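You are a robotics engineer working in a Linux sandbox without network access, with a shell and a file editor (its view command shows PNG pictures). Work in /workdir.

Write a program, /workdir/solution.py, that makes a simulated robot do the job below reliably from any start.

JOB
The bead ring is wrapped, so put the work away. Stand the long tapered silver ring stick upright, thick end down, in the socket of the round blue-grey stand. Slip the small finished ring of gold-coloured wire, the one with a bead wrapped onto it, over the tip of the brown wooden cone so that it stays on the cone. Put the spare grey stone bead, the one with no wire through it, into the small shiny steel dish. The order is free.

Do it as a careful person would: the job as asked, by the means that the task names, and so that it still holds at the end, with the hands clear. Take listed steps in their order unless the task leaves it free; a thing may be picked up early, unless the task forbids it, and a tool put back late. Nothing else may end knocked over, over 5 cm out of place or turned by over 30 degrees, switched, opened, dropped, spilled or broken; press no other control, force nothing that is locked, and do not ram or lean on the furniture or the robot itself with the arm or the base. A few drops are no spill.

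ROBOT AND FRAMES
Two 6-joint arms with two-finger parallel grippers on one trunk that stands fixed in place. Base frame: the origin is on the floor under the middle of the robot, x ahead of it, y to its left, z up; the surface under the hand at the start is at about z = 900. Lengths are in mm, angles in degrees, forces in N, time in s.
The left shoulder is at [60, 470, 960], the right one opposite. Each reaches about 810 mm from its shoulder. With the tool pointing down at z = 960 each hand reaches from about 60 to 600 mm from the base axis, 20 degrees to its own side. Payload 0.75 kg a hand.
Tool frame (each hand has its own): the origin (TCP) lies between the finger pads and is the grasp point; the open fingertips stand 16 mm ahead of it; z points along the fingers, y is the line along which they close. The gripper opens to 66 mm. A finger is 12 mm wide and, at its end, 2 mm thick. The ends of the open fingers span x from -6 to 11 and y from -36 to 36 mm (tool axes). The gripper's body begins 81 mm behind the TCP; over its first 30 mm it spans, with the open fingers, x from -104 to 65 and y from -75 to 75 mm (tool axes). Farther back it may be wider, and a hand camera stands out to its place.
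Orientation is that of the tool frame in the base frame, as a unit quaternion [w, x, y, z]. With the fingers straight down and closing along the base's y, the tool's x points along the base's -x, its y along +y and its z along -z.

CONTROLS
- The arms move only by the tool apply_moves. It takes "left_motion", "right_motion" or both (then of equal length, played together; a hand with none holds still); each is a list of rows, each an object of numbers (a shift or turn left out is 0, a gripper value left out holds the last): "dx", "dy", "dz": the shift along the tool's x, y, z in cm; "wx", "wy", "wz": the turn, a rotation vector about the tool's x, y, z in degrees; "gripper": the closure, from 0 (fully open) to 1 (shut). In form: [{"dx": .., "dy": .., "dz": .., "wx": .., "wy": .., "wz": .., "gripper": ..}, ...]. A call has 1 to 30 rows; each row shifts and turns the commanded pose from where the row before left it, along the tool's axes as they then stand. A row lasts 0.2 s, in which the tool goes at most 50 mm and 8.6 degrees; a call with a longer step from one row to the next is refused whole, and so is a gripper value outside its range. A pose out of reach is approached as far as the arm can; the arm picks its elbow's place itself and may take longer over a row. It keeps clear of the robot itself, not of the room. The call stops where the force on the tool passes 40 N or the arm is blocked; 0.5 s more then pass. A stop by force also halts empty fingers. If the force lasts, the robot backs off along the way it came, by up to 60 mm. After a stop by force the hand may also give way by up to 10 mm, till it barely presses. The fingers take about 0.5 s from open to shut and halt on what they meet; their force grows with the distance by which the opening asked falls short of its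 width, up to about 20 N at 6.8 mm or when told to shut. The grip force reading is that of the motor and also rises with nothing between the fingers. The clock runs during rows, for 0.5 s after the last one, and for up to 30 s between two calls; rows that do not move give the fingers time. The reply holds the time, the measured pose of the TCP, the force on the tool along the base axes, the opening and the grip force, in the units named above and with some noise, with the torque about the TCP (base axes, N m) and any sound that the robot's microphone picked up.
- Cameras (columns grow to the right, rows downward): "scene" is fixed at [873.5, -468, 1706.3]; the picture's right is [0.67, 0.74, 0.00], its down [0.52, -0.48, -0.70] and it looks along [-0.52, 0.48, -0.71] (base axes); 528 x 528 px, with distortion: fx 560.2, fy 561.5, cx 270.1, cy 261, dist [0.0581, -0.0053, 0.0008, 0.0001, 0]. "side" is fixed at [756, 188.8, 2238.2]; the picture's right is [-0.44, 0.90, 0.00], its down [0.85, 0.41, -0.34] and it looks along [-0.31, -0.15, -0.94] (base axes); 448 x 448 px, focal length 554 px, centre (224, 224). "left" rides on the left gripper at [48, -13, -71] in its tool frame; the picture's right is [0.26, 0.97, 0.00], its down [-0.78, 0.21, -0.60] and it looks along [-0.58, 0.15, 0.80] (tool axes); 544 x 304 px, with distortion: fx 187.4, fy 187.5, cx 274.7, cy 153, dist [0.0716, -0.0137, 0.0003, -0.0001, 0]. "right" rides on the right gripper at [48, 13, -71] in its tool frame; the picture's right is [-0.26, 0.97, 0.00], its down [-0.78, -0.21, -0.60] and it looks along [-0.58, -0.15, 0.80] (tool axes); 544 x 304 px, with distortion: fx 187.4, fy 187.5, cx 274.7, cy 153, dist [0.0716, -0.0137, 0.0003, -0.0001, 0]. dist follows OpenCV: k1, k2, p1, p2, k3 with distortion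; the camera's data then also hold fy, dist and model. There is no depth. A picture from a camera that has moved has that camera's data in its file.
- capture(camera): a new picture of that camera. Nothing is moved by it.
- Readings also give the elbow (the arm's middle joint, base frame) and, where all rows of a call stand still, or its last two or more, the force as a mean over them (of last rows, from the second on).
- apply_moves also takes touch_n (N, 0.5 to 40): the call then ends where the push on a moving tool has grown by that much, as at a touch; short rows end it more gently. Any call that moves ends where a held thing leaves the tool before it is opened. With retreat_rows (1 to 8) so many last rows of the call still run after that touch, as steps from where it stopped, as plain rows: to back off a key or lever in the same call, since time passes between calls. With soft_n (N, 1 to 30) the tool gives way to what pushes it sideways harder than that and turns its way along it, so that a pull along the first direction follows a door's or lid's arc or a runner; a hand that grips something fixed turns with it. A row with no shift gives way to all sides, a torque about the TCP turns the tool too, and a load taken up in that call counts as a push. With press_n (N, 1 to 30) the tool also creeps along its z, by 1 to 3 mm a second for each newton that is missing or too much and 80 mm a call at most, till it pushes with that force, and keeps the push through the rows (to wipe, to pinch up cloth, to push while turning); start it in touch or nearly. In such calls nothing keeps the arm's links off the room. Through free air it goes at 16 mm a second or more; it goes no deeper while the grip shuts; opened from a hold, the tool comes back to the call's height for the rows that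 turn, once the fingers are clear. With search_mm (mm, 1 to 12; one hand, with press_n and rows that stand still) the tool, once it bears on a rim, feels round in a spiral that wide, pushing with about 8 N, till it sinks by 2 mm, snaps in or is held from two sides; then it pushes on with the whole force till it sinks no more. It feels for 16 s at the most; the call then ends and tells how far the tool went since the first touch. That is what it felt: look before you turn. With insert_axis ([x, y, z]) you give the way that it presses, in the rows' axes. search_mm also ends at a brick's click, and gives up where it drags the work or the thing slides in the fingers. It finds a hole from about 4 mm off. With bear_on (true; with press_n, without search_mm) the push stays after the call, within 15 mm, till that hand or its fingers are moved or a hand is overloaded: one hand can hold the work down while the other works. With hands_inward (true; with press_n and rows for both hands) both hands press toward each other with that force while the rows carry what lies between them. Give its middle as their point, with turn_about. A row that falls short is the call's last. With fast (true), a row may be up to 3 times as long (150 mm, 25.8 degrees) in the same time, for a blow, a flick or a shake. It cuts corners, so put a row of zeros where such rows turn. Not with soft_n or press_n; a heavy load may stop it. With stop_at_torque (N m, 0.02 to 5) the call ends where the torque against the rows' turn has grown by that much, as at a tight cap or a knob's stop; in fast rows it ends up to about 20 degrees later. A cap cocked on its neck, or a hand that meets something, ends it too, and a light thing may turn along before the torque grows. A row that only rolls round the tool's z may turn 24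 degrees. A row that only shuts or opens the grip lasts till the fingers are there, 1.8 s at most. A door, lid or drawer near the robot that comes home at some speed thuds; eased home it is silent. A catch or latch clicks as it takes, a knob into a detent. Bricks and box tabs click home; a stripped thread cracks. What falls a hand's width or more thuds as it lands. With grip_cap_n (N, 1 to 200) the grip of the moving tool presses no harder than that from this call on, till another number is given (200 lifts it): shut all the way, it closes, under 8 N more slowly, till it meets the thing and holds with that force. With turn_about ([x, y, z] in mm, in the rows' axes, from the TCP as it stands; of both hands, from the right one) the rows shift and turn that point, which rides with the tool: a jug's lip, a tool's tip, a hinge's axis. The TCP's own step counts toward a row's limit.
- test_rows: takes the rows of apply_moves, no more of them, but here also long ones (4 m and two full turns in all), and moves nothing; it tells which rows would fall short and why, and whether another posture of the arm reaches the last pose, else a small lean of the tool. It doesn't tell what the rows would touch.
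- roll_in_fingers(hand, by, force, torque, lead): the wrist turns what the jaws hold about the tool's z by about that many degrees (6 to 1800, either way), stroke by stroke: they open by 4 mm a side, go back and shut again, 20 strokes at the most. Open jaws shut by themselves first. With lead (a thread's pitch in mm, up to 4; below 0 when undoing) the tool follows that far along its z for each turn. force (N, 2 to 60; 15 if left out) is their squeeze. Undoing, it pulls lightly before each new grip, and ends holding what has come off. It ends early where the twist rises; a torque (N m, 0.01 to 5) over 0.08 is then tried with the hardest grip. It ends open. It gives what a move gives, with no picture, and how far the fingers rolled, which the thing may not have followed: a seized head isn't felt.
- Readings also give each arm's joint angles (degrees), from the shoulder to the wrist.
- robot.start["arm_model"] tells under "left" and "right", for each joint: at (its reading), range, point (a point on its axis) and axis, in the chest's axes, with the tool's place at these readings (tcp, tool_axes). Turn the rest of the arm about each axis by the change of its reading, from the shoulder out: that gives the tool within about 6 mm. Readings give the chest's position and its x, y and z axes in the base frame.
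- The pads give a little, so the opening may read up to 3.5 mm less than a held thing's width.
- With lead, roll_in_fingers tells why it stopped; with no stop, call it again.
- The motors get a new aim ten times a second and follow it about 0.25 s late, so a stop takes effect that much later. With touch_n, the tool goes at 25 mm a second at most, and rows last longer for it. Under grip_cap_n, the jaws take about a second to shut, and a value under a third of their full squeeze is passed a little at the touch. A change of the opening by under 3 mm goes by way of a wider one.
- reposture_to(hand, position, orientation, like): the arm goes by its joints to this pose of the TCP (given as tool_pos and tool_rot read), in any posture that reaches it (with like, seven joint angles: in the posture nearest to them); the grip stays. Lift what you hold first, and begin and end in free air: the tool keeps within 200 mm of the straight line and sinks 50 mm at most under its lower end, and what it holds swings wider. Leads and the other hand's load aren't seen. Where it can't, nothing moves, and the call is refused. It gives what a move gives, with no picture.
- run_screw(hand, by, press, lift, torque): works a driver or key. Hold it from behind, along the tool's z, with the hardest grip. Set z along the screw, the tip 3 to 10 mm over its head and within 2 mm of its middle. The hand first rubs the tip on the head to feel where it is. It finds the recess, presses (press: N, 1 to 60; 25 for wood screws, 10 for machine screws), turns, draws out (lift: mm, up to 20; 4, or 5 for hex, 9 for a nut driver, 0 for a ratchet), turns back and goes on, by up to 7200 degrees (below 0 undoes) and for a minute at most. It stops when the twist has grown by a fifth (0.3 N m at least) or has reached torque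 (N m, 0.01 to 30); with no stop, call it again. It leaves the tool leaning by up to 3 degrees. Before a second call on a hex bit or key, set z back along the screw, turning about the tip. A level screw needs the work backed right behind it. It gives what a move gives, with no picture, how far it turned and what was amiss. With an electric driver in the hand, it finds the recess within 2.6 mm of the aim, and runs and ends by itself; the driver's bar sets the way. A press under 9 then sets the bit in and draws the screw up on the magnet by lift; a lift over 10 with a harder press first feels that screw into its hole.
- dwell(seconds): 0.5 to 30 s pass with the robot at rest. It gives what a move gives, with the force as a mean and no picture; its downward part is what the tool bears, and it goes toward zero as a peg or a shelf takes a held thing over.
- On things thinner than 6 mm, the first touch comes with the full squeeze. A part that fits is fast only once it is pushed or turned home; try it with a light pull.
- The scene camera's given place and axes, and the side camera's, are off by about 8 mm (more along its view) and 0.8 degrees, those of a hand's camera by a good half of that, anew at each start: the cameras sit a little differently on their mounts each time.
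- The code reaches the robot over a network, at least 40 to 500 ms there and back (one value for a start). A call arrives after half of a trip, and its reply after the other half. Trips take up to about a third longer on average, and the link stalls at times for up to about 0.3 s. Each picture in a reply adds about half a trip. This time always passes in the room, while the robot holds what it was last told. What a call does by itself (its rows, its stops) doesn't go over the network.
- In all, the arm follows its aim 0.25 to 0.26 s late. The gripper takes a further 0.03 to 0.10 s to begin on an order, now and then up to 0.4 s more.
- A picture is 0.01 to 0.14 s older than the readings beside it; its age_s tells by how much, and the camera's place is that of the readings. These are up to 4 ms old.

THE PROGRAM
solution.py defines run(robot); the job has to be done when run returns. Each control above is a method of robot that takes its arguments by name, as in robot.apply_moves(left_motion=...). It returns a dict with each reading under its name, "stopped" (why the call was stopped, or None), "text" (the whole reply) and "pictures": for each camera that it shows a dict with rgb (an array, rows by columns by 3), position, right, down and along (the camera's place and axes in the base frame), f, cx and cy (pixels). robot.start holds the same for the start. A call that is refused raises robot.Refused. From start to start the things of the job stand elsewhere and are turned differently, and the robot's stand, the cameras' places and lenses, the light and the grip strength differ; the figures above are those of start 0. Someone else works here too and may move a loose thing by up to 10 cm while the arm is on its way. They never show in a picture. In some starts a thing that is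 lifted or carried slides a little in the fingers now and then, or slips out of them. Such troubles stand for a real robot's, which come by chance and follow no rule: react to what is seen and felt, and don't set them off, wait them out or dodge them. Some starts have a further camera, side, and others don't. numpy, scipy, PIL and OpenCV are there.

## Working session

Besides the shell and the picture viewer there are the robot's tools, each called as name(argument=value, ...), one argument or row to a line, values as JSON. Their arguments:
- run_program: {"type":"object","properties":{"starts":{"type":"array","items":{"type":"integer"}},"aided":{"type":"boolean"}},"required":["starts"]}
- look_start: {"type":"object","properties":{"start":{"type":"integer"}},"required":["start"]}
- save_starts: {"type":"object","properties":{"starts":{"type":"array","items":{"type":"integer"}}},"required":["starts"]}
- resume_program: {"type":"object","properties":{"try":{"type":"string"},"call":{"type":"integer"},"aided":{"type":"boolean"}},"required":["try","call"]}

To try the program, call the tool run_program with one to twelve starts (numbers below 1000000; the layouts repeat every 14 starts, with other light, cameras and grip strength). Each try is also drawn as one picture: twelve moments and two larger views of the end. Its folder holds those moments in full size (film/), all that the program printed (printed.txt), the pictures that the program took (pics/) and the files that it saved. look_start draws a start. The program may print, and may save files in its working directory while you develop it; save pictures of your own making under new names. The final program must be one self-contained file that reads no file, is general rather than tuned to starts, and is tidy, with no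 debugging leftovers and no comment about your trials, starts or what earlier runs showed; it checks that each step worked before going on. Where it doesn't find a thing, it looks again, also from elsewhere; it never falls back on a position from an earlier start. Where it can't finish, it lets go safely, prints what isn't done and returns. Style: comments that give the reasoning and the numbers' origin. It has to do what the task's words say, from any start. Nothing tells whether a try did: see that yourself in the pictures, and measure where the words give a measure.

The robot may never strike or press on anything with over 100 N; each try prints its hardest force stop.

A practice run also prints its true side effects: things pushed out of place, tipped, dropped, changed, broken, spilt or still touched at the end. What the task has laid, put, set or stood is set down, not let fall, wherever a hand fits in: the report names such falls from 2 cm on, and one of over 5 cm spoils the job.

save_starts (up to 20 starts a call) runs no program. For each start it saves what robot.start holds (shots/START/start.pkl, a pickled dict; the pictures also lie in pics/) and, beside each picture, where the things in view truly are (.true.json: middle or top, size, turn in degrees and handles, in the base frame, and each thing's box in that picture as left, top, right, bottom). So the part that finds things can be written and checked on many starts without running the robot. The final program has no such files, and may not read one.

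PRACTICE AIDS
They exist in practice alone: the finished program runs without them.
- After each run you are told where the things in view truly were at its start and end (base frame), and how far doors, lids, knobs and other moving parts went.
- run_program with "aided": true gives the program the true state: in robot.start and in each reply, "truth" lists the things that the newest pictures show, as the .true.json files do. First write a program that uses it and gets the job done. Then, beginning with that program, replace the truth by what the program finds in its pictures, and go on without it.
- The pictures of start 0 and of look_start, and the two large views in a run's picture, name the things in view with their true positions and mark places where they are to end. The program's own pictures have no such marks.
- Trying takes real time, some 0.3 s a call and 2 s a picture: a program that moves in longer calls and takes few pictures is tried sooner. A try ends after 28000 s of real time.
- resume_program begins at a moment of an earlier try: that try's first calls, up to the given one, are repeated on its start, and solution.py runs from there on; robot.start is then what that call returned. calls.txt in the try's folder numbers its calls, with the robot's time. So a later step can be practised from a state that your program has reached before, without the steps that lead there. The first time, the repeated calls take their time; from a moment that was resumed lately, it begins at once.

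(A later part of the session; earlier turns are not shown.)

run_program(
  starts=[40,41,42,43,44,45,46,47,48,49,50,51],
  aided=true,
)

```text
start 40: the program ran to its end; ended at 515 s after 198 calls; force stops 0; side effects: none; picture: runs/016_start40/film.png
truly, at the start (base frame, mm): stone bead middle [372.0, -311.0, 903.0], turned 133.0 degrees; weighing dish middle [458.0, -371.0, 915.0], turned -45.0 degrees; wrapped bead ring middle [300.0, 126.0, 904.0], turned 132.0 degrees; ring cone middle [423.0, 220.0, 939.0], turned -25.0 degrees; ring stick middle [645.0, -161.0, 910.0], turned -90.0 degrees; ring stick stand socket top [360.0, -20.0, 912.0], turned -90.0 degrees; ring stick stand middle [360.0, -20.0, 930.0], turned -90.0 degrees
truly, at the end (base frame, mm): stone bead middle [367.0, -372.0, 907.0], turned 61.0 degrees; weighing dish middle [376.0, -380.0, 915.0], turned -44.0 degrees; ring cone middle [423.0, 220.0, 939.0], turned -25.0 degrees; ring stick middle [360.0, -20.0, 1057.0], turned -41.0 degrees; ring stick stand socket top [360.0, -20.0, 912.0], turned -90.0 degrees; rawhide mallet middle [563.0, 591.0, 919.0], turned 86.0 degrees; steel bench block middle [630.0, 400.0, 909.0], turned -82.0 degrees
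truly, parts that move: rings drawer slides from 0 (shut) to 340 (open) mm: 0 at the start, 0 to 0 on the way, 0 at the end; chain-nose pliers handle turns from 34 (shut) to 0 (open) degrees: 34 at the start, 34 to 34 on the way, 34 at the end; measuring drawer slides from 0 (shut) to 340 (open) mm: 0 at the start, 0 to 0 on the way, 0 at the end; wire nippers handle turns from 20 (shut) to 0 (open) degrees: 20 at the start, 20 to 20 on the way, 20 at the end
Trouble: the dish is nowhere to be seen
   !! stopped stopped in row 6 (right hand): the held thing left the tool; the commanded pose is now the measured one
   ~~ heard thud
Trouble: the right arm stopped: stopped in row 6 (right hand): the held thing left the tool; the commanded pose is now the measured one

start 41: the program ran to its end; ended at 336 s after 113 calls; force stops 0; side effects: none; picture: runs/016_start41/film.png
truly, at the start (base frame, mm): stone bead middle [285.0, -99.0, 903.0], turned -45.0 degrees; weighing dish middle [329.0, -239.0, 915.0], turned 71.0 degrees; wrapped bead ring middle [282.0, 14.0, 904.0], turned -162.0 degrees; ring cone middle [416.0, 153.0, 939.0], turned -112.0 degrees; ring stick middle [645.0, -111.0, 910.0], turned -90.0 degrees; ring stick stand socket top [360.0, 30.0, 912.0], turned -90.0 degrees; ring stick stand middle [360.0, 30.0, 930.0], turned -90.0 degrees; wire tail middle [281.0, -13.0, 903.0], turned -161.0 degrees
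truly, at the end (base frame, mm): stone bead middle [328.0, -237.0, 907.0], turned 40.0 degrees; weighing dish middle [329.0, -239.0, 915.0], turned 71.0 degrees; wrapped bead ring middle [431.0, 103.0, 942.0], turned 137.0 degrees; ring cone middle [434.0, 100.0, 939.0], turned -111.0 degrees; ring stick middle [360.0, 30.0, 1057.0], turned -38.0 degrees; ring stick stand socket top [360.0, 30.0, 912.0], turned -90.0 degrees; steel bench block middle [630.0, 450.0, 909.0], turned -82.0 degrees; measuring drawer middle [456.0, -645.0, 767.0], slid to 0.0 (shut 0.0, open 340.0)
truly, parts that move: measuring drawer slides from 0 (shut) to 340 (open) mm: 0 at the start, 0 to 0 on the way, 0 at the end; wire nippers handle turns from 20 (shut) to 0 (open) degrees: 20 at the start, 20 to 20 on the way, 20 at the end

start 42: the program ran to its end; ended at 969 s after 318 calls; force stops 0; side effects: stick stand tipped; stick stand was pushed out of place; picture: runs/016_start42/film.png
truly, at the start (base frame, mm): stone bead middle [255.0, -116.0, 903.0], turned -6.0 degrees; weighing dish middle [457.0, -153.0, 915.0], turned 130.0 degrees; wrapped bead ring middle [317.0, 301.0, 904.0], turned -1.0 degrees; ring cone middle [420.0, 323.0, 939.0], turned -112.0 degrees; ring stick middle [645.0, 39.0, 910.0], turned -90.0 degrees; ring stick stand socket top [360.0, 180.0, 912.0], turned -90.0 degrees; ring stick stand middle [360.0, 180.0, 930.0], turned -90.0 degrees
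truly, at the end (base frame, mm): stone bead middle [457.0, -154.0, 907.0], turned 36.0 degrees; weighing dish middle [457.0, -153.0, 915.0], turned 130.0 degrees; wrapped bead ring middle [417.0, 324.0, 942.0], turned 158.0 degrees; ring cone middle [420.0, 323.0, 939.0], turned -112.0 degrees; ring stick middle [525.0, 322.0, 924.0], turned 14.0 degrees; ring stick stand socket top [416.0, 228.0, 944.0], turned -43.0 degrees; wire tail middle [399.0, 304.0, 937.0], turned 158.0 degrees; ring stick stand middle [429.0, 239.0, 941.0], turned -43.0 degrees; measuring drawer middle [456.0, -495.0, 767.0], slid to 0.0 (shut 0.0, open 340.0); steel bench block middle [630.0, 600.0, 909.0], turned -82.0 degrees; bench brush middle [641.0, -512.0, 907.0], turned 5.0 degrees
truly, parts that move: measuring drawer slides from 0 (shut) to 340 (open) mm: 0 at the start, 0 to 0 on the way, 0 at the end; chain-nose pliers handle turns from 34 (shut) to 0 (open) degrees: 34 at the start, 34 to 34 on the way, 34 at the end; wire nippers handle turns from 20 (shut) to 0 (open) degrees: 20 at the start, 20 to 20 on the way, 20 at the end; green ring box lid turns from 0 (shut) to 95 (open) degrees: -0 at the start, -0 to -0 on the way, -0 at the end; rings drawer slides from 0 (shut) to 340 (open) mm: 0 at the start, 0 to 0 on the way, 0 at the end; pliers drawer slides from 0 (shut) to 340 (open) mm: 0 at the start, 0 to 0 on the way, 0 at the end; finishing drawer slides from 0 (shut) to 340 (open) mm: 0 at the start, 0 to 0 on the way, 0 at the end
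Trouble: the left arm stopped: out of reach
Trouble: the stand is nowhere to be seen
Trouble: the stand is nowhere to be seen
Trouble: the stand is nowhere to be seen
Trouble: the stand is nowhere to be seen
Trouble: the stand is nowhere to be seen
Trouble: the stand is nowhere to be seen
Trouble: the stand is nowhere to be seen
Trouble: the stand is nowhere to be seen
Trouble: the stand is nowhere to be seen
Trouble: the stand is nowhere to be seen
Not done: the stick does not stand in its socket

start 43: the program ran to its end; ended at 328 s after 112 calls; force stops 0; side effects: none; picture: runs/016_start43/film.png
truly, at the start (base frame, mm): stone bead middle [285.0, -406.0, 903.0], turned -43.0 degrees; weighing dish middle [469.0, -376.0, 915.0], turned -32.0 degrees; wrapped bead ring middle [369.0, 69.0, 904.0], turned -59.0 degrees; ring cone middle [436.0, 23.0, 939.0], turned -106.0 degrees; ring stick middle [645.0, -211.0, 910.0], turned -90.0 degrees; ring stick stand socket top [360.0, -70.0, 912.0], turned -90.0 degrees; rawhide mallet middle [563.0, 541.0, 919.0], turned 86.0 degrees; ring stick stand middle [360.0, -70.0, 930.0], turned -90.0 degrees; steel bench block middle [630.0, 350.0, 909.0], turned -82.0 degrees; green ring box lid middle [720.0, 490.0, 932.0], turned to -0.0 degrees (shut 0.0, open 95.0); ring box middle [720.0, 490.0, 912.0], turned -90.0 degrees; wire tail middle [396.0, 75.0, 903.0], turned -58.0 degrees
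truly, at the end (base frame, mm): stone bead middle [472.0, -374.0, 907.0], turned 14.0 degrees; weighing dish middle [469.0, -376.0, 915.0], turned -32.0 degrees; wrapped bead ring middle [438.0, 20.0, 942.0], turned -48.0 degrees; ring cone middle [436.0, 23.0, 939.0], turned -107.0 degrees; ring stick middle [360.0, -70.0, 1057.0], turned -49.0 degrees; ring stick stand socket top [360.0, -70.0, 912.0], turned -90.0 degrees; rawhide mallet middle [563.0, 541.0, 919.0], turned 86.0 degrees; steel bench block middle [630.0, 350.0, 909.0], turned -82.0 degrees
truly, parts that move: green ring box lid turns from 0 (shut) to 95 (open) degrees: -0 at the start, -0 to -0 on the way, -0 at the end; chain-nose pliers handle turns from 34 (shut) to 0 (open) degrees: 34 at the start, 34 to 34 on the way, 34 at the end; wire nippers handle turns from 20 (shut) to 0 (open) degrees: 20 at the start, 20 to 20 on the way, 20 at the end

start 44: the program ran to its end; ended at 316 s after 110 calls; force stops 0; side effects: none; picture: runs/016_start44/film.png
truly, at the start (base frame, mm): stone bead middle [466.0, -262.0, 903.0], turned 144.0 degrees; weighing dish middle [417.0, -363.0, 915.0], turned 9.0 degrees; wrapped bead ring middle [304.0, 69.0, 904.0], turned 20.0 degrees; ring cone middle [471.0, 121.0, 939.0], turned 177.0 degrees; ring stick middle [645.0, -161.0, 910.0], turned -90.0 degrees; ring stick stand socket top [360.0, -20.0, 912.0], turned -90.0 degrees; ring stick stand middle [360.0, -20.0, 930.0], turned -90.0 degrees; rawhide mallet middle [563.0, 591.0, 919.0], turned 86.0 degrees; steel bench block middle [630.0, 400.0, 909.0], turned -82.0 degrees; green ring box lid middle [720.0, 540.0, 932.0], turned to -0.0 degrees (shut 0.0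, open 95.0); ring box middle [720.0, 540.0, 912.0], turned -90.0 degrees
truly, at the end (base frame, mm): weighing dish middle [417.0, -363.0, 915.0], turned 9.0 degrees; wrapped bead ring middle [468.0, 123.0, 943.0], turned 138.0 degrees; ring cone middle [471.0, 121.0, 939.0], turned 176.0 degrees; ring stick middle [360.0, -20.0, 1057.0], turned -42.0 degrees; ring stick stand socket top [360.0, -20.0, 912.0], turned -90.0 degrees; rawhide mallet middle [563.0, 591.0, 919.0], turned 86.0 degrees; steel bench block middle [630.0, 400.0, 909.0], turned -82.0 degrees
truly, parts that move: green ring box lid turns from 0 (shut) to 95 (open) degrees: -0 at the start, -0 to -0 on the way, -0 at the end; wire nippers handle turns from 20 (shut) to 0 (open) degrees: 20 at the start, 20 to 20 on the way, 20 at the end

start 45: the program ran to its end; ended at 316 s after 110 calls; force stops 0; side effects: none; picture: runs/016_start45/film.png
truly, at the start (base frame, mm): stone bead middle [388.0, -265.0, 903.0], turned 177.0 degrees; weighing dish middle [457.0, -388.0, 915.0], turned -176.0 degrees; wrapped bead ring middle [273.0, 142.0, 904.0], turned 138.0 degrees; ring cone middle [438.0, 170.0, 939.0], turned -166.0 degrees; ring stick middle [645.0, -211.0, 910.0], turned -90.0 degrees; ring stick stand socket top [360.0, -70.0, 912.0], turned -90.0 degrees; ring stick stand middle [360.0, -70.0, 930.0], turned -90.0 degrees
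truly, at the end (base frame, mm): weighing dish middle [457.0, -388.0, 915.0], turned -176.0 degrees; wrapped bead ring middle [435.0, 172.0, 942.0], turned 141.0 degrees; ring cone middle [438.0, 170.0, 939.0], turned -166.0 degrees; ring stick middle [360.0, -70.0, 1057.0], turned -45.0 degrees; ring stick stand socket top [360.0, -70.0, 912.0], turned -90.0 degrees; rawhide mallet middle [563.0, 541.0, 919.0], turned 86.0 degrees; steel bench block middle [630.0, 350.0, 909.0], turned -82.0 degrees
truly, parts that move: rings drawer slides from 0 (shut) to 340 (open) mm: 0 at the start, 0 to 0 on the way, 0 at the end; pliers drawer slides from 0 (shut) to 340 (open) mm: 0 at the start, 0 to 0 on the way, 0 at the end; wire nippers handle turns from 20 (shut) to 0 (open) degrees: 20 at the start, 20 to 20 on the way, 20 at the end; chain-nose pliers handle turns from 34 (shut) to 0 (open) degrees: 34 at the start, 34 to 34 on the way, 34 at the end

start 46: the program ran to its end; ended at 326 s after 108 calls; force stops 0; side effects: none; picture: runs/016_start46/film.png
truly, at the start (base frame, mm): stone bead middle [428.0, -210.0, 903.0], turned 123.0 degrees; weighing dish middle [300.0, -263.0, 915.0], turned -173.0 degrees; wrapped bead ring middle [369.0, 254.0, 904.0], turned -116.0 degrees; ring cone middle [438.0, 187.0, 939.0], turned 106.0 degrees; ring stick middle [645.0, -111.0, 910.0], turned -90.0 degrees; ring stick stand socket top [360.0, 30.0, 912.0], turned -90.0 degrees; ring stick stand middle [360.0, 30.0, 930.0], turned -90.0 degrees
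truly, at the end (base frame, mm): stone bead middle [300.0, -267.0, 907.0], turned -147.0 degrees; weighing dish middle [300.0, -263.0, 915.0], turned -173.0 degrees; wrapped bead ring middle [350.0, 189.0, 942.0], turned -49.0 degrees; ring cone middle [348.0, 192.0, 939.0], turned 108.0 degrees; ring stick middle [360.0, 30.0, 1057.0], turned -38.0 degrees; ring stick stand socket top [360.0, 30.0, 912.0], turned -90.0 degrees; steel bench block middle [630.0, 450.0, 909.0], turned -82.0 degrees; rawhide mallet middle [563.0, 641.0, 919.0], turned 86.0 degrees
truly, parts that move: rings drawer slides from 0 (shut) to 340 (open) mm: 0 at the start, 0 to 0 on the way, 0 at the end; wire nippers handle turns from 20 (shut) to 0 (open) degrees: 20 at the start, 20 to 20 on the way, 20 at the end; measuring drawer slides from 0 (shut) to 340 (open) mm: 0 at the start, 0 to 0 on the way, 0 at the end

start 47: the program ran to its end; ended at 338 s after 115 calls; force stops 0; side effects: none; picture: runs/016_start47/film.png
truly, at the start (base frame, mm): stone bead middle [304.0, -139.0, 903.0], turned -79.0 degrees; weighing dish middle [347.0, -366.0, 915.0], turned 91.0 degrees; wrapped bead ring middle [302.0, 119.0, 904.0], turned 74.0 degrees; ring cone middle [424.0, 191.0, 939.0], turned 7.0 degrees; ring stick middle [645.0, -161.0, 910.0], turned -90.0 degrees; ring stick stand socket top [360.0, -20.0, 912.0], turned -90.0 degrees; ring stick stand middle [360.0, -20.0, 930.0], turned -90.0 degrees
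truly, at the end (base frame, mm): stone bead middle [350.0, -366.0, 907.0], turned 20.0 degrees; weighing dish middle [347.0, -366.0, 915.0], turned 91.0 degrees; wrapped bead ring middle [421.0, 193.0, 943.0], turned 139.0 degrees; ring cone middle [424.0, 191.0, 939.0], turned 7.0 degrees; ring stick middle [360.0, -20.0, 1057.0], turned -46.0 degrees; ring stick stand socket top [360.0, -20.0, 912.0], turned -90.0 degrees
truly, parts that move: rings drawer slides from 0 (shut) to 340 (open) mm: 0 at the start, 0 to 0 on the way, 0 at the end; wire nippers handle turns from 20 (shut) to 0 (open) degrees: 20 at the start, 20 to 20 on the way, 20 at the end

start 48: the program ran to its end; ended at 329 s after 112 calls; force stops 0; side effects: none; picture: runs/016_start48/film.png
truly, at the start (base frame, mm): stone bead middle [382.0, -163.0, 903.0], turned 133.0 degrees; weighing dish middle [473.0, -393.0, 915.0], turned -168.0 degrees; wrapped bead ring middle [386.0, 133.0, 904.0], turned -111.0 degrees; ring cone middle [481.0, -12.0, 939.0], turned -1.0 degrees; ring stick middle [645.0, -161.0, 910.0], turned -90.0 degrees; ring stick stand socket top [360.0, -20.0, 912.0], turned -90.0 degrees; ring stick stand middle [360.0, -20.0, 930.0], turned -90.0 degrees
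truly, at the end (base frame, mm): stone bead middle [474.0, -393.0, 907.0], turned -172.0 degrees; weighing dish middle [473.0, -393.0, 915.0], turned -168.0 degrees; wrapped bead ring middle [480.0, -12.0, 943.0], turned 133.0 degrees; ring cone middle [482.0, -14.0, 939.0], turned 0.0 degrees; ring stick middle [359.0, -20.0, 1057.0], turned -40.0 degrees; ring stick stand socket top [360.0, -20.0, 912.0], turned -90.0 degrees; rawhide mallet middle [563.0, 591.0, 919.0], turned 86.0 degrees; steel bench block middle [630.0, 400.0, 909.0], turned -82.0 degrees
truly, parts that move: rings drawer slides from 0 (shut) to 340 (open) mm: 0 at the start, 0 to 0 on the way, 0 at the end; chain-nose pliers handle turns from 34 (shut) to 0 (open) degrees: 34 at the start, 34 to 34 on the way, 34 at the end; wire nippers handle turns from 20 (shut) to 0 (open) degrees: 20 at the start, 20 to 20 on the way, 20 at the end

start 49: the program ran to its end; ended at 357 s after 117 calls; force stops 0; side effects: none; picture: runs/016_start49/film.png
truly, at the start (base frame, mm): stone bead middle [441.0, -371.0, 903.0], turned 132.0 degrees; weighing dish middle [315.0, -342.0, 915.0], turned 16.0 degrees; wrapped bead ring middle [315.0, 105.0, 904.0], turned -99.0 degrees; ring cone middle [437.0, 197.0, 939.0], turned 20.0 degrees; ring stick middle [645.0, -161.0, 910.0], turned -90.0 degrees; ring stick stand socket top [360.0, -20.0, 912.0], turned -90.0 degrees; ring stick stand middle [360.0, -20.0, 930.0], turned -90.0 degrees
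truly, at the end (base frame, mm): stone bead middle [314.0, -342.0, 907.0], turned -154.0 degrees; weighing dish middle [315.0, -342.0, 915.0], turned 16.0 degrees; wrapped bead ring middle [434.0, 199.0, 942.0], turned 146.0 degrees; ring cone middle [437.0, 197.0, 939.0], turned 20.0 degrees; ring stick middle [360.0, -20.0, 1057.0], turned -42.0 degrees; ring stick stand socket top [360.0, -20.0, 912.0], turned -90.0 degrees
truly, parts that move: rings drawer slides from 0 (shut) to 340 (open) mm: 0 at the start, 0 to 0 on the way, 0 at the end; wire nippers handle turns from 20 (shut) to 0 (open) degrees: 20 at the start, 20 to 20 on the way, 20 at the end; chain-nose pliers handle turns from 34 (shut) to 0 (open) degrees: 34 at the start, 34 to 34 on the way, 34 at the end

start 50: the program ran to its end; ended at 508 s after 177 calls; force stops 0; side effects: none; picture: runs/016_start50/film.png
truly, at the start (base frame, mm): stone bead middle [270.0, -311.0, 903.0], turned -52.0 degrees; weighing dish middle [427.0, -350.0, 915.0], turned 38.0 degrees; wrapped bead ring middle [268.0, 71.0, 904.0], turned -129.0 degrees; ring cone middle [470.0, 54.0, 939.0], turned -41.0 degrees; ring stick middle [645.0, -211.0, 910.0], turned -90.0 degrees; ring stick stand socket top [360.0, -70.0, 912.0], turned -90.0 degrees; ring stick stand middle [360.0, -70.0, 930.0], turned -90.0 degrees; rawhide mallet middle [563.0, 541.0, 919.0], turned 86.0 degrees; steel bench block middle [630.0, 350.0, 909.0], turned -82.0 degrees
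truly, at the end (base frame, mm): stone bead middle [380.0, -345.0, 903.0], turned -107.0 degrees; weighing dish middle [427.0, -350.0, 915.0], turned 38.0 degrees; ring cone middle [419.0, 138.0, 939.0], turned -43.0 degrees; ring stick middle [360.0, -70.0, 1057.0], turned -45.0 degrees; ring stick stand socket top [360.0, -70.0, 912.0], turned -90.0 degrees; rawhide mallet middle [563.0, 541.0, 919.0], turned 86.0 degrees; steel bench block middle [630.0, 350.0, 909.0], turned -82.0 degrees
truly, parts that move: wire nippers handle turns from 20 (shut) to 0 (open) degrees: 20 at the start, 20 to 20 on the way, 20 at the end
   !! stopped stopped in row 13 (right hand): the held thing left the tool; the commanded pose is now the measured one
Trouble: the right arm stopped: stopped in row 13 (right hand): the held thing left the tool; the commanded pose is now the measured one
Trouble: the right arm cannot get at the bead
Trouble: the right arm cannot get at the bead
Trouble: the right arm cannot get at the bead
Trouble: the right arm cannot get at the bead
Not done: the bead is not in the dish

start 51: the program ran to its end; ended at 319 s after 109 calls; force stops 0; side effects: none; picture: runs/016_start51/film.png
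truly, at the start (base frame, mm): stone bead middle [438.0, -281.0, 903.0], turned 134.0 degrees; weighing dish middle [309.0, -332.0, 915.0], turned 85.0 degrees; wrapped bead ring middle [339.0, 165.0, 904.0], turned 166.0 degrees; ring cone middle [467.0, 85.0, 939.0], turned 80.0 degrees; ring stick middle [645.0, -161.0, 910.0], turned -90.0 degrees; ring stick stand socket top [360.0, -20.0, 912.0], turned -90.0 degrees; ring stick stand middle [360.0, -20.0, 930.0], turned -90.0 degrees
truly, at the end (base frame, mm): stone bead middle [309.0, -330.0, 907.0], turned -152.0 degrees; weighing dish middle [309.0, -332.0, 915.0], turned 85.0 degrees; wrapped bead ring middle [473.0, 30.0, 942.0], turned 120.0 degrees; ring cone middle [475.0, 27.0, 939.0], turned 81.0 degrees; ring stick middle [360.0, -20.0, 1057.0], turned -43.0 degrees; ring stick stand socket top [360.0, -20.0, 912.0], turned -90.0 degrees; rawhide mallet middle [563.0, 591.0, 919.0], turned 86.0 degrees; steel bench block middle [630.0, 400.0, 909.0], turned -82.0 degrees
truly, parts that move: wire nippers handle turns from 20 (shut) to 0 (open) degrees: 20 at the start, 20 to 20 on the way, 20 at the end
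```

```bash
cd /workdir; wc -l src/*.py; cat dv.sh; cat build.sh; cat src/a_head.py src/f_arm.py src/g_bench.py
```

```text
   56 src/a_head.py
   68 src/b_picture.py
  190 src/c_shapes.py
  109 src/d_find.py
   80 src/e_belief.py
  188 src/f_arm.py
  273 src/g_bench.py
  397 src/h_jobs.py
 1361 total
#!/bin/bash
# compact view of dev.txt
sed -E 's/ res=\[[^]]*\] sag=\[[^]]*\]//; s/ +/ /g; s/(stand|dish|cone):-?0\.[0-3][0-9] ?//g' runs/$1/dev.txt | cut -c1-200
#!/bin/bash
# build.sh dev|final
cd /workdir
cat src/[a-z]_*.py > solution.py
[ "$1" = final ] || cat dev/wrap.py >> solution.py
python3 -m py_compile solution.py && wc -l solution.py
import cv2
import numpy as np
from scipy.ndimage import maximum_filter1d
from scipy.spatial.transform import Rotation

TABLE = 900.0  # the height of the bench
EDGE = 230.0   # x of its near edge


def unit(v):
    return v / np.linalg.norm(v, axis=-1, keepdims=True)


def pose(place=(0, 0, 0), turn=(0, 0, 0)):
    """4 x 4 pose from a place and a rotation vector (degrees)."""
    T = np.eye(4)
    T[:3, :3] = cv2.Rodrigues(np.radians(np.array(turn, float)))[0]
    T[:3, 3] = place
    return T


def frame(v):
    """4 x 4 pose(s) from x, y, z and the turns about x, then y, then z."""
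    v = np.asarray(v, float)
    T = np.zeros(v.shape[:-1] + (4, 4))
    T[..., :3, :3] = Rotation.from_euler('xyz', v[..., 3:], degrees=True).as_matrix()
    T[..., :3, 3] = v[..., :3]
    T[..., 3, 3] = 1
    return T


def numbers(T):
    """The inverse of frame()."""
    return np.r_[T[:3, 3], Rotation.from_matrix(T[:3, :3]).as_euler('xyz', degrees=True)]


def turn_of(T):
    return Rotation.from_matrix(T[:3, :3]).as_rotvec(degrees=True)


def carry(T, X):
    """Points X (n x 3) carried by the pose(s) T."""
    return np.asarray(X, float) @ T[..., :3, :3].swapaxes(-1, -2) + T[..., None, :3, 3]


def heading(yaw):
    return np.array([np.cos(np.radians(yaw)), np.sin(np.radians(yaw)), 0])


def wrap(angle):
    return (angle + 180) % 360 - 180


inv = np.linalg.inv
norm = np.linalg.norm



# ---------------------------------------------------------------- the arms

class Trouble(Exception):
    """A step did not work."""


JOINTS = [0, 1, 3, 4, 5, 6]  # the third of the seven readings stands for no joint
# How far each joint trails its command because of friction, measured by stepping to and fro.
FRICTION = np.array([0.1, 0.9, 0.42, 0.2, 0.4, 0.45])
# How much of a reading's error changes from posture to posture (degrees), as pictures show it.
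PLAY = np.array([0.12, 0.2, 0.2, 0.35, 0.35, 0.45])
TIP = np.array([3.0, 0, 16.5])  # the middle of the fingertips' end edges, in the tool frame


def aim(yaw, tilt=0):
    """The tool points down, then leans towards the heading yaw; its camera is on the low side."""
    return pose(turn=(0, 0, yaw)) @ pose(turn=(0, 180 - tilt, 0))


def raised(T, height):
    return pose((0, 0, height)) @ T


def eased(count):
    """Shares of a way that start and end gently, so that the soft joints don't overshoot."""
    t = np.arange(1, count + 1) / count
    t = (t + t * t * (3 - 2 * t)) / 2
    return np.r_[t[:-1], (3 + np.r_[0, t][-2]) / 4, 1]


class Arm:
    """All poses that go in or out are true ones: the readings plus their believed errors."""

    def __init__(self, bench, side):
        self.bench, self.belief, self.side = bench, bench.belief, side
        start = bench.robot.start
        model = start['arm_model'][side]
        at, point = model['at'], np.array(model['point'])
        self.limits = np.array(model['range'])[JOINTS].T
        self.sense = model['axis'][0][2]  # the left arm mirrors the right one
        self.shoulder = point[1] + np.round(start['chest position'])
        upper = point[3] - point[1]
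        self.lengths = norm([upper, point[5] - point[3], model['tcp'] - point[5]], axis=1)
        self.crook = np.degrees(np.arctan2(upper @ heading(self.sense * at[0]), upper[2])) - at[1]
        # The task puts the errors at some mm and 2 to 6 degrees, mostly in the wrist.
        self.belief.reset(side + ' mount', (2.6, 2.8, 5.3, 0.4, 0.4, 0.4))
        self.belief.reset(side + ' offsets', (0.6, 0.6, 0.6, 2.5, 2, 4.5))
        self.belief.reset(side + ' play', 0)
        self.q = np.zeros(6)
        self.read(start)
        self.command, self.sag, self.opening = self.reading, np.zeros(6), 66
        self.taken = None        # the tool's pose when it last took hold of something
        self.calibrated = False  # whether its camera has had a clear view of its fingertips
        self.mount = inv(self.reading) @ Picture(start['pictures'][side]).pose

    def read(self, reply):
        q = np.array(reply[self.side + '_joint angles'])[JOINTS]
        # The part of the error that comes from play and load is renewed as the arm moves.
        keep = np.exp(-0.02 - np.abs(q - self.q).sum() / 40)
        self.belief.blur(self.side + ' play', PLAY * np.sqrt(1 - keep * keep), keep)
        self.q, self.gap = q, reply[self.side + '_finger_gap']
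        w, x, y, z = reply[self.side + '_tool_rot']
        self.reading = pose(reply[self.side + '_tool_pos'], Rotation.from_quat((x, y, z, w)).as_rotvec(True))

    def forward(self, q):
        upper, fore, hand = self.lengths
        return (pose(self.shoulder, (0, 0, self.sense * q[0])) @ pose(turn=(0, q[1] + self.crook, 0))
                @ pose((0, 0, upper), (0, q[2] - self.crook, 0)) @ pose((0, 0, fore), (0, 0, self.sense * q[3]))
                @ pose(turn=(0, q[4], 0)) @ pose((0, 0, hand), (0, 0, self.sense * q[5])))

    def error(self):
        return self.belief[self.side + ' offsets'] + self.belief[self.side + ' play']

    def joints(self, T, margin=4):
        """The readings at which the tool is at T, or None if a joint is less than margin degrees
        from its end. The elbow keeps farther from straight, where the force reading runs wild."""
        upper, fore, hand = self.lengths
        wrist = T[:3, 3] - hand * T[:3, 2] - self.shoulder
        c = (wrist @ wrist - upper ** 2 - fore ** 2) / (2 * upper * fore)
        if abs(c) > np.cos(np.radians(2.5 * margin)):
            return None
        elbow, yaw = np.degrees([np.arccos(c), np.arctan2(wrist[1], wrist[0])])
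        lean = np.degrees(np.arctan2(norm(wrist[:2]), wrist[2]) - np.arctan2(fore * np.sqrt(1 - c * c), upper + fore * c))
        W = inv(pose(turn=(0, 0, yaw)) @ pose(turn=(0, lean + elbow, 0))) @ T
        twist = np.degrees(np.arctan(W[1, 2] / (W[0, 2] + 1e-12)))  # of two wrist postures the less twisted
        W = pose(turn=(0, 0, -twist)) @ W
        pitch, roll = np.degrees([np.arctan2(W[0, 2], W[2, 2]), np.arctan2(W[1, 0], W[1, 1])])
        s = self.sense
        q = np.array([s * yaw, lean - self.crook, elbow + self.crook, s * twist, pitch, s * roll]) - self.error()
        return q if (q > self.limits[0] + margin).all() and (q < self.limits[1] - margin).all() else None

    def tool(self):
        return self.forward(self.q + self.error()) @ inv(self.forward(self.q)) @ self.reading

    def camera(self):
        return self.tool() @ self.mount @ frame(self.belief[self.side + ' mount'])

    def azimuth(self, X):
        return np.degrees(np.arctan2(X[1] - self.shoulder[1], X[0] - self.shoulder[0]))

    def distance(self, X):
        return norm(X[:2] - self.shoulder[:2])

    def send(self, rows, **options):
        for i in range(0, len(rows), 30):
            reply = self.bench.robot.apply_moves(**{self.side + '_motion': rows[i:i + 30]}, **options)
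            for arm in self.bench.arms:
                arm.read(reply)
            if reply['stopped'] or 'out of reach' in reply['text']:
                self.command = self.reading  # the next rows count from where it stopped
                raise Trouble(f"the {self.side} arm stopped: {reply['stopped'] or 'out of reach'}")

    def follow(self, path, free=True, **options):
        """Moves the joints along the path. Each command leads by the joint's friction and sag;
        at the end it goes back to the middle, where nothing creeps. The sag is learnt from
        where a move through free air ends."""
        path = np.array([self.q, *path])
        steps = np.diff(path, axis=0)
        way = np.sign(steps) * (np.abs(path[-1] - path[0]) + np.abs(steps) > 0.12)  # readings step by 0.1
        lead = self.sag + 0.85 * FRICTION * way
        rows = []
        for q in (path[0] + lead[0], *(path[1:] + lead), *[path[-1] + lead[-1]] * 2, *[path[-1] + self.sag] * 2):
            goal = self.forward(q)
            step = inv(self.command) @ goal
            count = int(max(norm(step[:3, 3]) / 49, norm(turn_of(step)) / 8.5)) + 1  # the rows' limits
            for k in range(count):
                shift, turn = (inv(self.command) @ goal)[:3, 3] / (count - k), turn_of(step) / count
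                rows.append(dict(zip(('dx', 'dy', 'dz', 'wx', 'wy', 'wz'), np.r_[shift / 10, turn].tolist())))
                self.command = self.command @ pose(shift, turn)
        rows[0]['gripper'] = 1 - self.opening / 66
        self.send(rows, **options)
        if free:
            self.sag = np.clip(self.sag - 0.6 * np.clip(self.q - path[-1], -1, 1), -2.5, 2.5)

    def line(self, T, step=20, **options):
        """Straight to T, step mm a row."""
        now = self.tool()
        shift, turn = T[:3, 3] - now[:3, 3], turn_of(inv(now) @ T)
        shares = eased(int(max(norm(shift) / step, norm(turn) / 6)) + 1)
        path = [self.joints(pose(t * shift) @ now @ pose(turn=t * turn), 1) for t in shares]
        if any(q is None for q in path):
            raise Trouble(f'the {self.side} arm cannot go straight there')
        self.follow(path, **options)

    def settle(self, T, within, point=TIP, tries=3):
        """Corrects what a move has left, till that point of the tool is within so many mm of its
        aim. Height matters less, and the shoulder's friction makes it the hardest to set."""
        for _ in range(tries):
            if norm((carry(self.tool(), [point]) - carry(T, [point])) * (1, 1, 0.2)) < within:
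                return
            self.line(T)

    def travel(self, T, speed=6):
        """To T by the joints, speed degrees a row, in the lowest arc that clears the things."""
        goal = self.joints(T, 1)
        if goal is None:
            raise Trouble(f'the {self.side} arm cannot reach there')

        def arc(lift):
            count = np.abs(goal - self.q).max() / speed, norm((T - self.tool())[:3, 3]) / (5 * speed)
            t = eased(int(max(count) + 2 * lift / speed) + 2)[:, None]
            return self.q + t * (goal - self.q) + np.minimum(1, 2 - 4 * np.abs(t - 0.5)) * [0, -lift, 0, 0, lift, 0]

        def room(path):
            return self.bench.room(self, np.array([self.forward(q + self.error()) for q in path]))

        needed = min(15, room([self.q, goal]) - 1)
        path = max((arc(lift) for lift in (0, 3, 6, 10, 15, 22)), key=lambda path: min(room(path), needed))
        if room(path) < min(0, needed - 5):
            raise Trouble(f'the {self.side} arm has no clear way')
        self.follow(path)

    def grip(self, opening, force=200):
        self.opening = min(opening, 66)
        self.send([{'gripper': 1 - self.opening / 66}, {'dx': 0.0}, {'dx': 0.0}], grip_cap_n=force)

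    def hull(self):
        """Points on the hand, in the tool frame: fingers and camera as the pictures show them,
        body and wrist as the task gives them."""
        half = max(self.gap, self.opening) / 2
        fingers = [(TIP[0] + sx * (5 + 0.34 * back), sy * (half + 2 + 0.25 * back), TIP[2] - back)
                   for back in range(0, 90, 12) for sx in (-1, 0, 1) for sy in (-1, 1)]
        camera = self.mount[:3, 3] + np.mgrid[-22:23:22, -22:23:22, -23:1:23].reshape(3, -1).T @ self.mount[:3, :3].T
        body = np.mgrid[-104:65:8j, -75:75:7j, -111:-81:2j].reshape(3, -1).T
        wrist = np.mgrid[-40:40:3j, -40:40:3j, -230:-130:4j].reshape(3, -1).T
        return np.vstack([fingers, camera, body, wrist])


# ---------------------------------------------------------------- the bench and what is on it

SHAPES = dict(stand=stand_shape, cone=cone_shape, dish=dish_shape,
              bead=bead_shape, ring=ring_shape, stick=lying_stick_shape)
RESTS = dict(bead=(3, 0), ring=(3.2, -10), stick=(11.3, 1.8))  # height and pitch of a lying thing
POSTS = dict(stand=((45, 12), (22, 60)), cone=((27, 8), (12, 78)), dish=((42, 29),))  # radius, height
SPINE = np.outer(np.linspace(0, 290, 16) - BALANCE, [1, 0, 0])  # points along the stick, thick end first
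# How far a thing may sit off in the fingers (standard deviations, as for frame()).
SLACK = dict(bead=(2, 1, 1.5, 3, 8, 8), ring=(1.5, 0.8, 1, 3, 8, 6), stick=(4, 1, 2, 0, 3, 0.7))
PARK = (240, 0, 190)  # from its own shoulder: there a hand is out of the other's way and of the cameras' view


def matched(pic, name, x, y, yaw=0):
    """The pose and score of a thing that rests on the bench near a likely spot."""
    height, pitch = RESTS.get(name, (0, 0))
    # Part of the stick may be hidden, so its line is found first, and then the groove along it.
    spreads = dict(bead=[(3, 3, 0, 0, 0, 90)], ring=[(4, 4, 0, 0, 0, 180)],
                   stick=[(10, 18, 0, 0, 0, 4), (110, 1.5, 0, 0, 0, 0.5), (5, 4, 0, 0, 0, 2)])
    pivot = STONE * (name == 'ring')  # the ring is spotted by its stone, and may lie all round it
    start = (0, 0, height - pivot * np.sin(np.radians(pitch)), 0, pitch, 0)
    for spread in spreads.get(name, [(14, 14, 15, 3, 3, 0)]):
        level = pose((x, y, TABLE), (0, 0, yaw))
        v, score = search(pic, shifted(SHAPES[name], -pivot), inv(pic.pose) @ level, start, spread)
        x, y, _, _, _, yaw = v = numbers(level @ frame(v) @ pose((-pivot, 0, 0)))
    return v, score


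def candidates(pic, name, within=np.inf):
    """Poses, best first, of what looks like the thing no farther than within mm from the camera."""
    found = [matched(pic, name, *spot) for spot in spots(pic, name)
             if norm(pic.pose[:3, 3] - (*spot[:2], TABLE)) < within]
    found = sorted((f for f in found if f[1] > 0.55), key=lambda f: -f[1])
    # The dish's rim and the stand's foot make grey circles of the same size. Only the stand has
    # a dark socket, and a neck that sticks out of the circle.
    if name == 'stand':
        found = [f for f in found if finds(pic, socket_shape, frame(f[0]), (3, 3, 3, 0, 0, 0))[1] > 0.7]
    if name == 'dish':
        feet = [pic.on_plane(pic.project(v[:3] + (0, 0, 29))[0], TABLE + 10) for v, _ in found]
        found = [f for f, X in zip(found, feet) if matched(pic, 'stand', *X[:2])[1] < min(0.55, f[1] - 0.2)]
    return [v for v, _ in found]


def focus(name, T):
    """The x and y at which to look at a thing with the pose T; of the stick, the handle tells the most."""
    return carry(T, [(-70 * (name == 'stick'), 0, 0)])[0, :2]


class Bench:
    def __init__(self, robot):
        self.robot, self.belief = robot, Belief()
        self.holder = {}    # thing: the arm that holds it; its pose then counts from the tool
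        self.swept = set()  # the things for which the whole bench has been searched in vain
        self.arms = [Arm(self, side) for side in ('left', 'right')]

    def place(self, name):
        T = frame(self.belief[name])
        return self.holder[name].tool() @ T if name in self.holder else T

    def where(self, name):
        return self.place(name)[:3, 3]

    def other(self, arm):
        return self.arms[arm is self.arms[0]]

    def nearest(self, *places):
        return min(self.arms, key=lambda arm: max(map(arm.distance, places)))

    # -- seeing

    def loosen(self, name):
        """Forgets how sure a thing's pose was: it has been moved, or has slid in the fingers."""
        sigma = SLACK[name] if name in self.holder else (30, 30, 0.3, 0, 0, 20 * (name in RESTS))
        self.belief.reset(name, sigma, self.belief[name])

    def lay(self, name, v):
        """Notes that the thing rests on the bench near the pose v."""
        height, pitch = RESTS.get(name, (0, 0))
        self.belief.reset(name, 0, (*v[:2], TABLE + height, 0, pitch, v[5]))
        self.loosen(name)

    def hold(self, name, arm):
        v = numbers(inv(arm.tool()) @ self.place(name))
        self.holder[name], arm.taken = arm, arm.tool()
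        # The jaws centre it, and turn the stick into line with them.
        self.belief.reset(name, 0, (v[0], 0, *v[2:5], 180 * round(v[5] / 180) if name == 'stick' else v[5]))
        self.loosen(name)

    def release(self, name):
        self.belief.reset(name, 0, numbers(self.place(name)))
        del self.holder[name]

    def calibrate(self, pic, arm):
        """A hand's own fingertips fix its camera's place, provided that nothing lies behind them."""
        def seen():
            return inv(arm.camera()) @ arm.tool()

        def shape(eye):
            return fingers_shape(arm.gap)

        v, score = search(pic, shape, seen(), np.zeros(6), self.belief.spread(seen) + 1)
        return score > 0.85 and self.belief.fit(pic, shape, seen, seen() @ frame(v))

    def track(self, pic, arm, name, needed):
        """Looks for a thing where it is expected, and corrects the belief by it. The outline of
        a half hidden thing may catch on a finger's edge, so it is used only if needed."""
        def seen():
            return inv(arm.camera()) @ self.place(name)

        held = name in self.holder
        shape = raised_stick_shape if held and name == 'stick' else SHAPES[name]
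        slide = 2 * np.array(SLACK[name]) if held else 1
        v, score = search(pic, shape, seen(), np.zeros(6), np.minimum(self.belief.spread(seen), 25) + slide)
        T = seen() @ frame(v)
        if score < (0.45 if needed else 0.65):
            return score >= 0.45
        if self.belief.fit(pic, shape, seen, T):
            return True
        self.loosen(name)
        return self.belief.fit(pic, shape, seen, T)

    def spot(self, pic, arm, name, near=None):
        """Looks for a thing anywhere in a hand's picture where it would be large enough to tell,
        or only as far from near as somebody may have moved it."""
        pic.pose = arm.camera()
        for v in candidates(pic, name, 320 if name in SMALL else 420):
            if v[0] < EDGE - 15 or near is not None and norm(v[:2] - near[:2]) > 120:
                continue
            if name != 'bead' or matched(pic, 'ring', *v[:2])[1] < 0.62:
                self.lay(name, v)
                self.belief.fit(pic, SHAPES[name], lambda: inv(arm.camera()) @ self.place(name), inv(pic.pose) @ frame(v))
                return True
        return False

    def look(self, arm, *names):
        """Takes a picture with that hand's camera, corrects the belief by it, and returns it
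        if it shows all the things named."""
        pic = Picture(self.robot.capture(camera=arm.side)['pictures'][arm.side])
        arm.reading = pic.pose @ inv(arm.mount)  # the arm may have crept since its last reply
        arm.calibrated = arm.calibrated or self.calibrate(pic, arm)
        missing = set(names)
        for name in dict.fromkeys((*POSTS, *names)):
            known, near = name in self.belief, None
            if known and name not in names:  # it may well be hidden
                near = self.where(name)
                middle = carry(inv(arm.camera()), [near])
                if norm(middle) > 420 or not pic.shows(pic.pixels(middle))[0]:
                    continue
            if (known and self.track(pic, arm, name, name in names)
                    or name not in self.holder and self.spot(pic, arm, name, near)):
                missing.discard(name)
        pic.pose = arm.camera()
        return None if missing else pic

    def hints(self, name, near):
        """Places at which to look for a thing, the likelier ones first."""
        def ordered(places):
            return places if near is None else sorted(places, key=lambda X: norm(X - near[:2]))

        def likely(pictures):
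            pics = [Picture(pictures(camera)) for camera in ('scene', 'side') if camera in start]
            if name in SMALL:  # from afar the ring and the bead are just specks
                return ordered([spot[:2] for pic in pics for spot in spots(pic, name)])
            return ordered([focus(name, frame(v)) for pic in pics for v in candidates(pic, name)])

        start = self.robot.start['pictures']
        if name in self.belief:
            near = focus(name, self.place(name))
            yield near
        else:
            yield from likely(start.get)
        for arm in self.arms:
            if arm not in self.holder.values():
                self.park(arm)
        yield from likely(lambda camera: self.robot.capture(camera=camera)['pictures'][camera])
        if name not in self.swept:  # between the fingers, a hand's camera sees a strip 120 mm wide
            yield from ordered([np.array((x, y)) for y in range(-500, 501, 100) for x in range(250, 551, 100)])
            self.swept.add(name)

    def view(self, name, X, arm):
        """Takes a close picture of the place X, and returns it if it shows the thing."""
        def over(tilt, turn):  # 130 mm up, the hand clears all that stands on the bench
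            return (pose((*X, TABLE)) @ aim(arm.azimuth(X) + turn, tilt)
                    @ pose((15, 0, -130 / np.cos(np.radians(tilt)) - tilt / 3)))

        choice = self.choose(arm, over, leans(50, (0, 30, -30)))
        if choice is None:
            return None
        self.park(self.other(arm))
        if arm not in self.holder.values():
            arm.opening = 66
        arm.travel(over(*choice))
        return self.look(arm, name)

    def inspect(self, name, arm=None, near=None):
        """Searches for a thing, with the given arm or else the nearer one, and returns a close
        picture of it. What shows off to the side has to stand a second look from straight above."""
        tried = []
        for X in self.hints(name, near):
            while all(norm(X - Y) > 35 for Y in tried):
                tried.append(X)
                pic = self.view(name, X, arm or self.nearest(X))
                if pic:
                    X = focus(name, self.place(name))
                    if norm(X - tried[-1]) < 45:
                        return pic
            self.belief.known.discard(name)
        raise Trouble(f'the {name} is nowhere to be seen')

    # -- keeping clear

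    def room(self, arm, T, skip=None):
        """The least distance between the hand, with what it holds, at the poses T and the things;
        without skip, the thing that is being worked on, the bench counts too."""
        X = arm.hull()
        if self.holder.get('stick') is arm:
            X = np.vstack([X, *(carry(frame(self.belief['stick']), SPINE + side) for side in
                                ((0, 12, 0), (0, -12, 0), (0, 0, 12), (0, 0, -12)))])
        X = carry(T, X).reshape(-1, 3)
        posts = [(self.where(name), radius, TABLE + height) for name in POSTS
                 if name in self.belief and name != skip for radius, height in POSTS[name]]
        if 'stick' in self.belief and skip != 'stick' and self.holder.get('stick') is not arm:
            posts += [(P, 14, P[2] + 13) for P in carry(self.place('stick'), SPINE)]
        return min([X[:, 2].min() - TABLE if skip is None else np.inf] +
                   [np.maximum(norm(X[:, :2] - P[:2], axis=1) - radius, X[:, 2] - top).min() for P, radius, top in posts])

    def choose(self, arm, target, choices, heights=(0,), skip=None):
        """Of the choices (cost, arguments), the arguments of the cheapest target (a pose or several)
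        that the arm reaches at all these heights; each mm short of 15 mm of room costs 2.
        None if none will do."""
        best, lowest = None, np.inf
        for cost, arguments in sorted(choices):
            if cost >= lowest:
                break
            T = np.reshape([raised(target(*arguments), height) for height in heights], (-1, 4, 4))
            if all(arm.joints(one, 11) is not None for one in T[::-1]):
                room = self.room(arm, T, skip)
                cost += 2 * max(15 - room, 0)
                if room > 0 and cost < lowest:
                    best, lowest = arguments, cost
        return best

    def parked(self, arm):
        return norm(arm.tool()[:3, 3] - arm.shoulder - PARK) < 40

    def park(self, arm):
        if not self.parked(arm):
            arm.travel(pose(arm.shoulder + PARK) @ aim(0), speed=8)

    def approach(self, arm, name, target, choices, height):
        """Brings the tool to that height over the best target, which depends on where the named
        thing is, till a look from there agrees. Returns that target, still as a function."""
        self.park(self.other(arm))
        for _ in range(6):
            choice = self.choose(arm, target, choices, (0, height), name)
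            if choice is None:
                raise Trouble(f'the {arm.side} arm cannot get at the {name}')
            before = target(*choice)
            arm.travel(raised(before, height))
            if not self.look(arm, name):
                self.inspect(name, arm)
                continue
            change = inv(before) @ target(*choice)
            if norm(change[:3, 3]) < 8 and norm(turn_of(change)) < 12:
                return lambda: target(*choice)
        raise Trouble(f'the {name} does not stay in one place')


def leans(most, turns, back=False):
    """Choices (cost, (tilt, turn)): upright and unturned is best."""
    return [(abs(tilt) / 5 + abs(turn) / 30, (tilt, turn))
            for tilt in range(-most if back else 0, most + 1, 5) for turn in turns]
```

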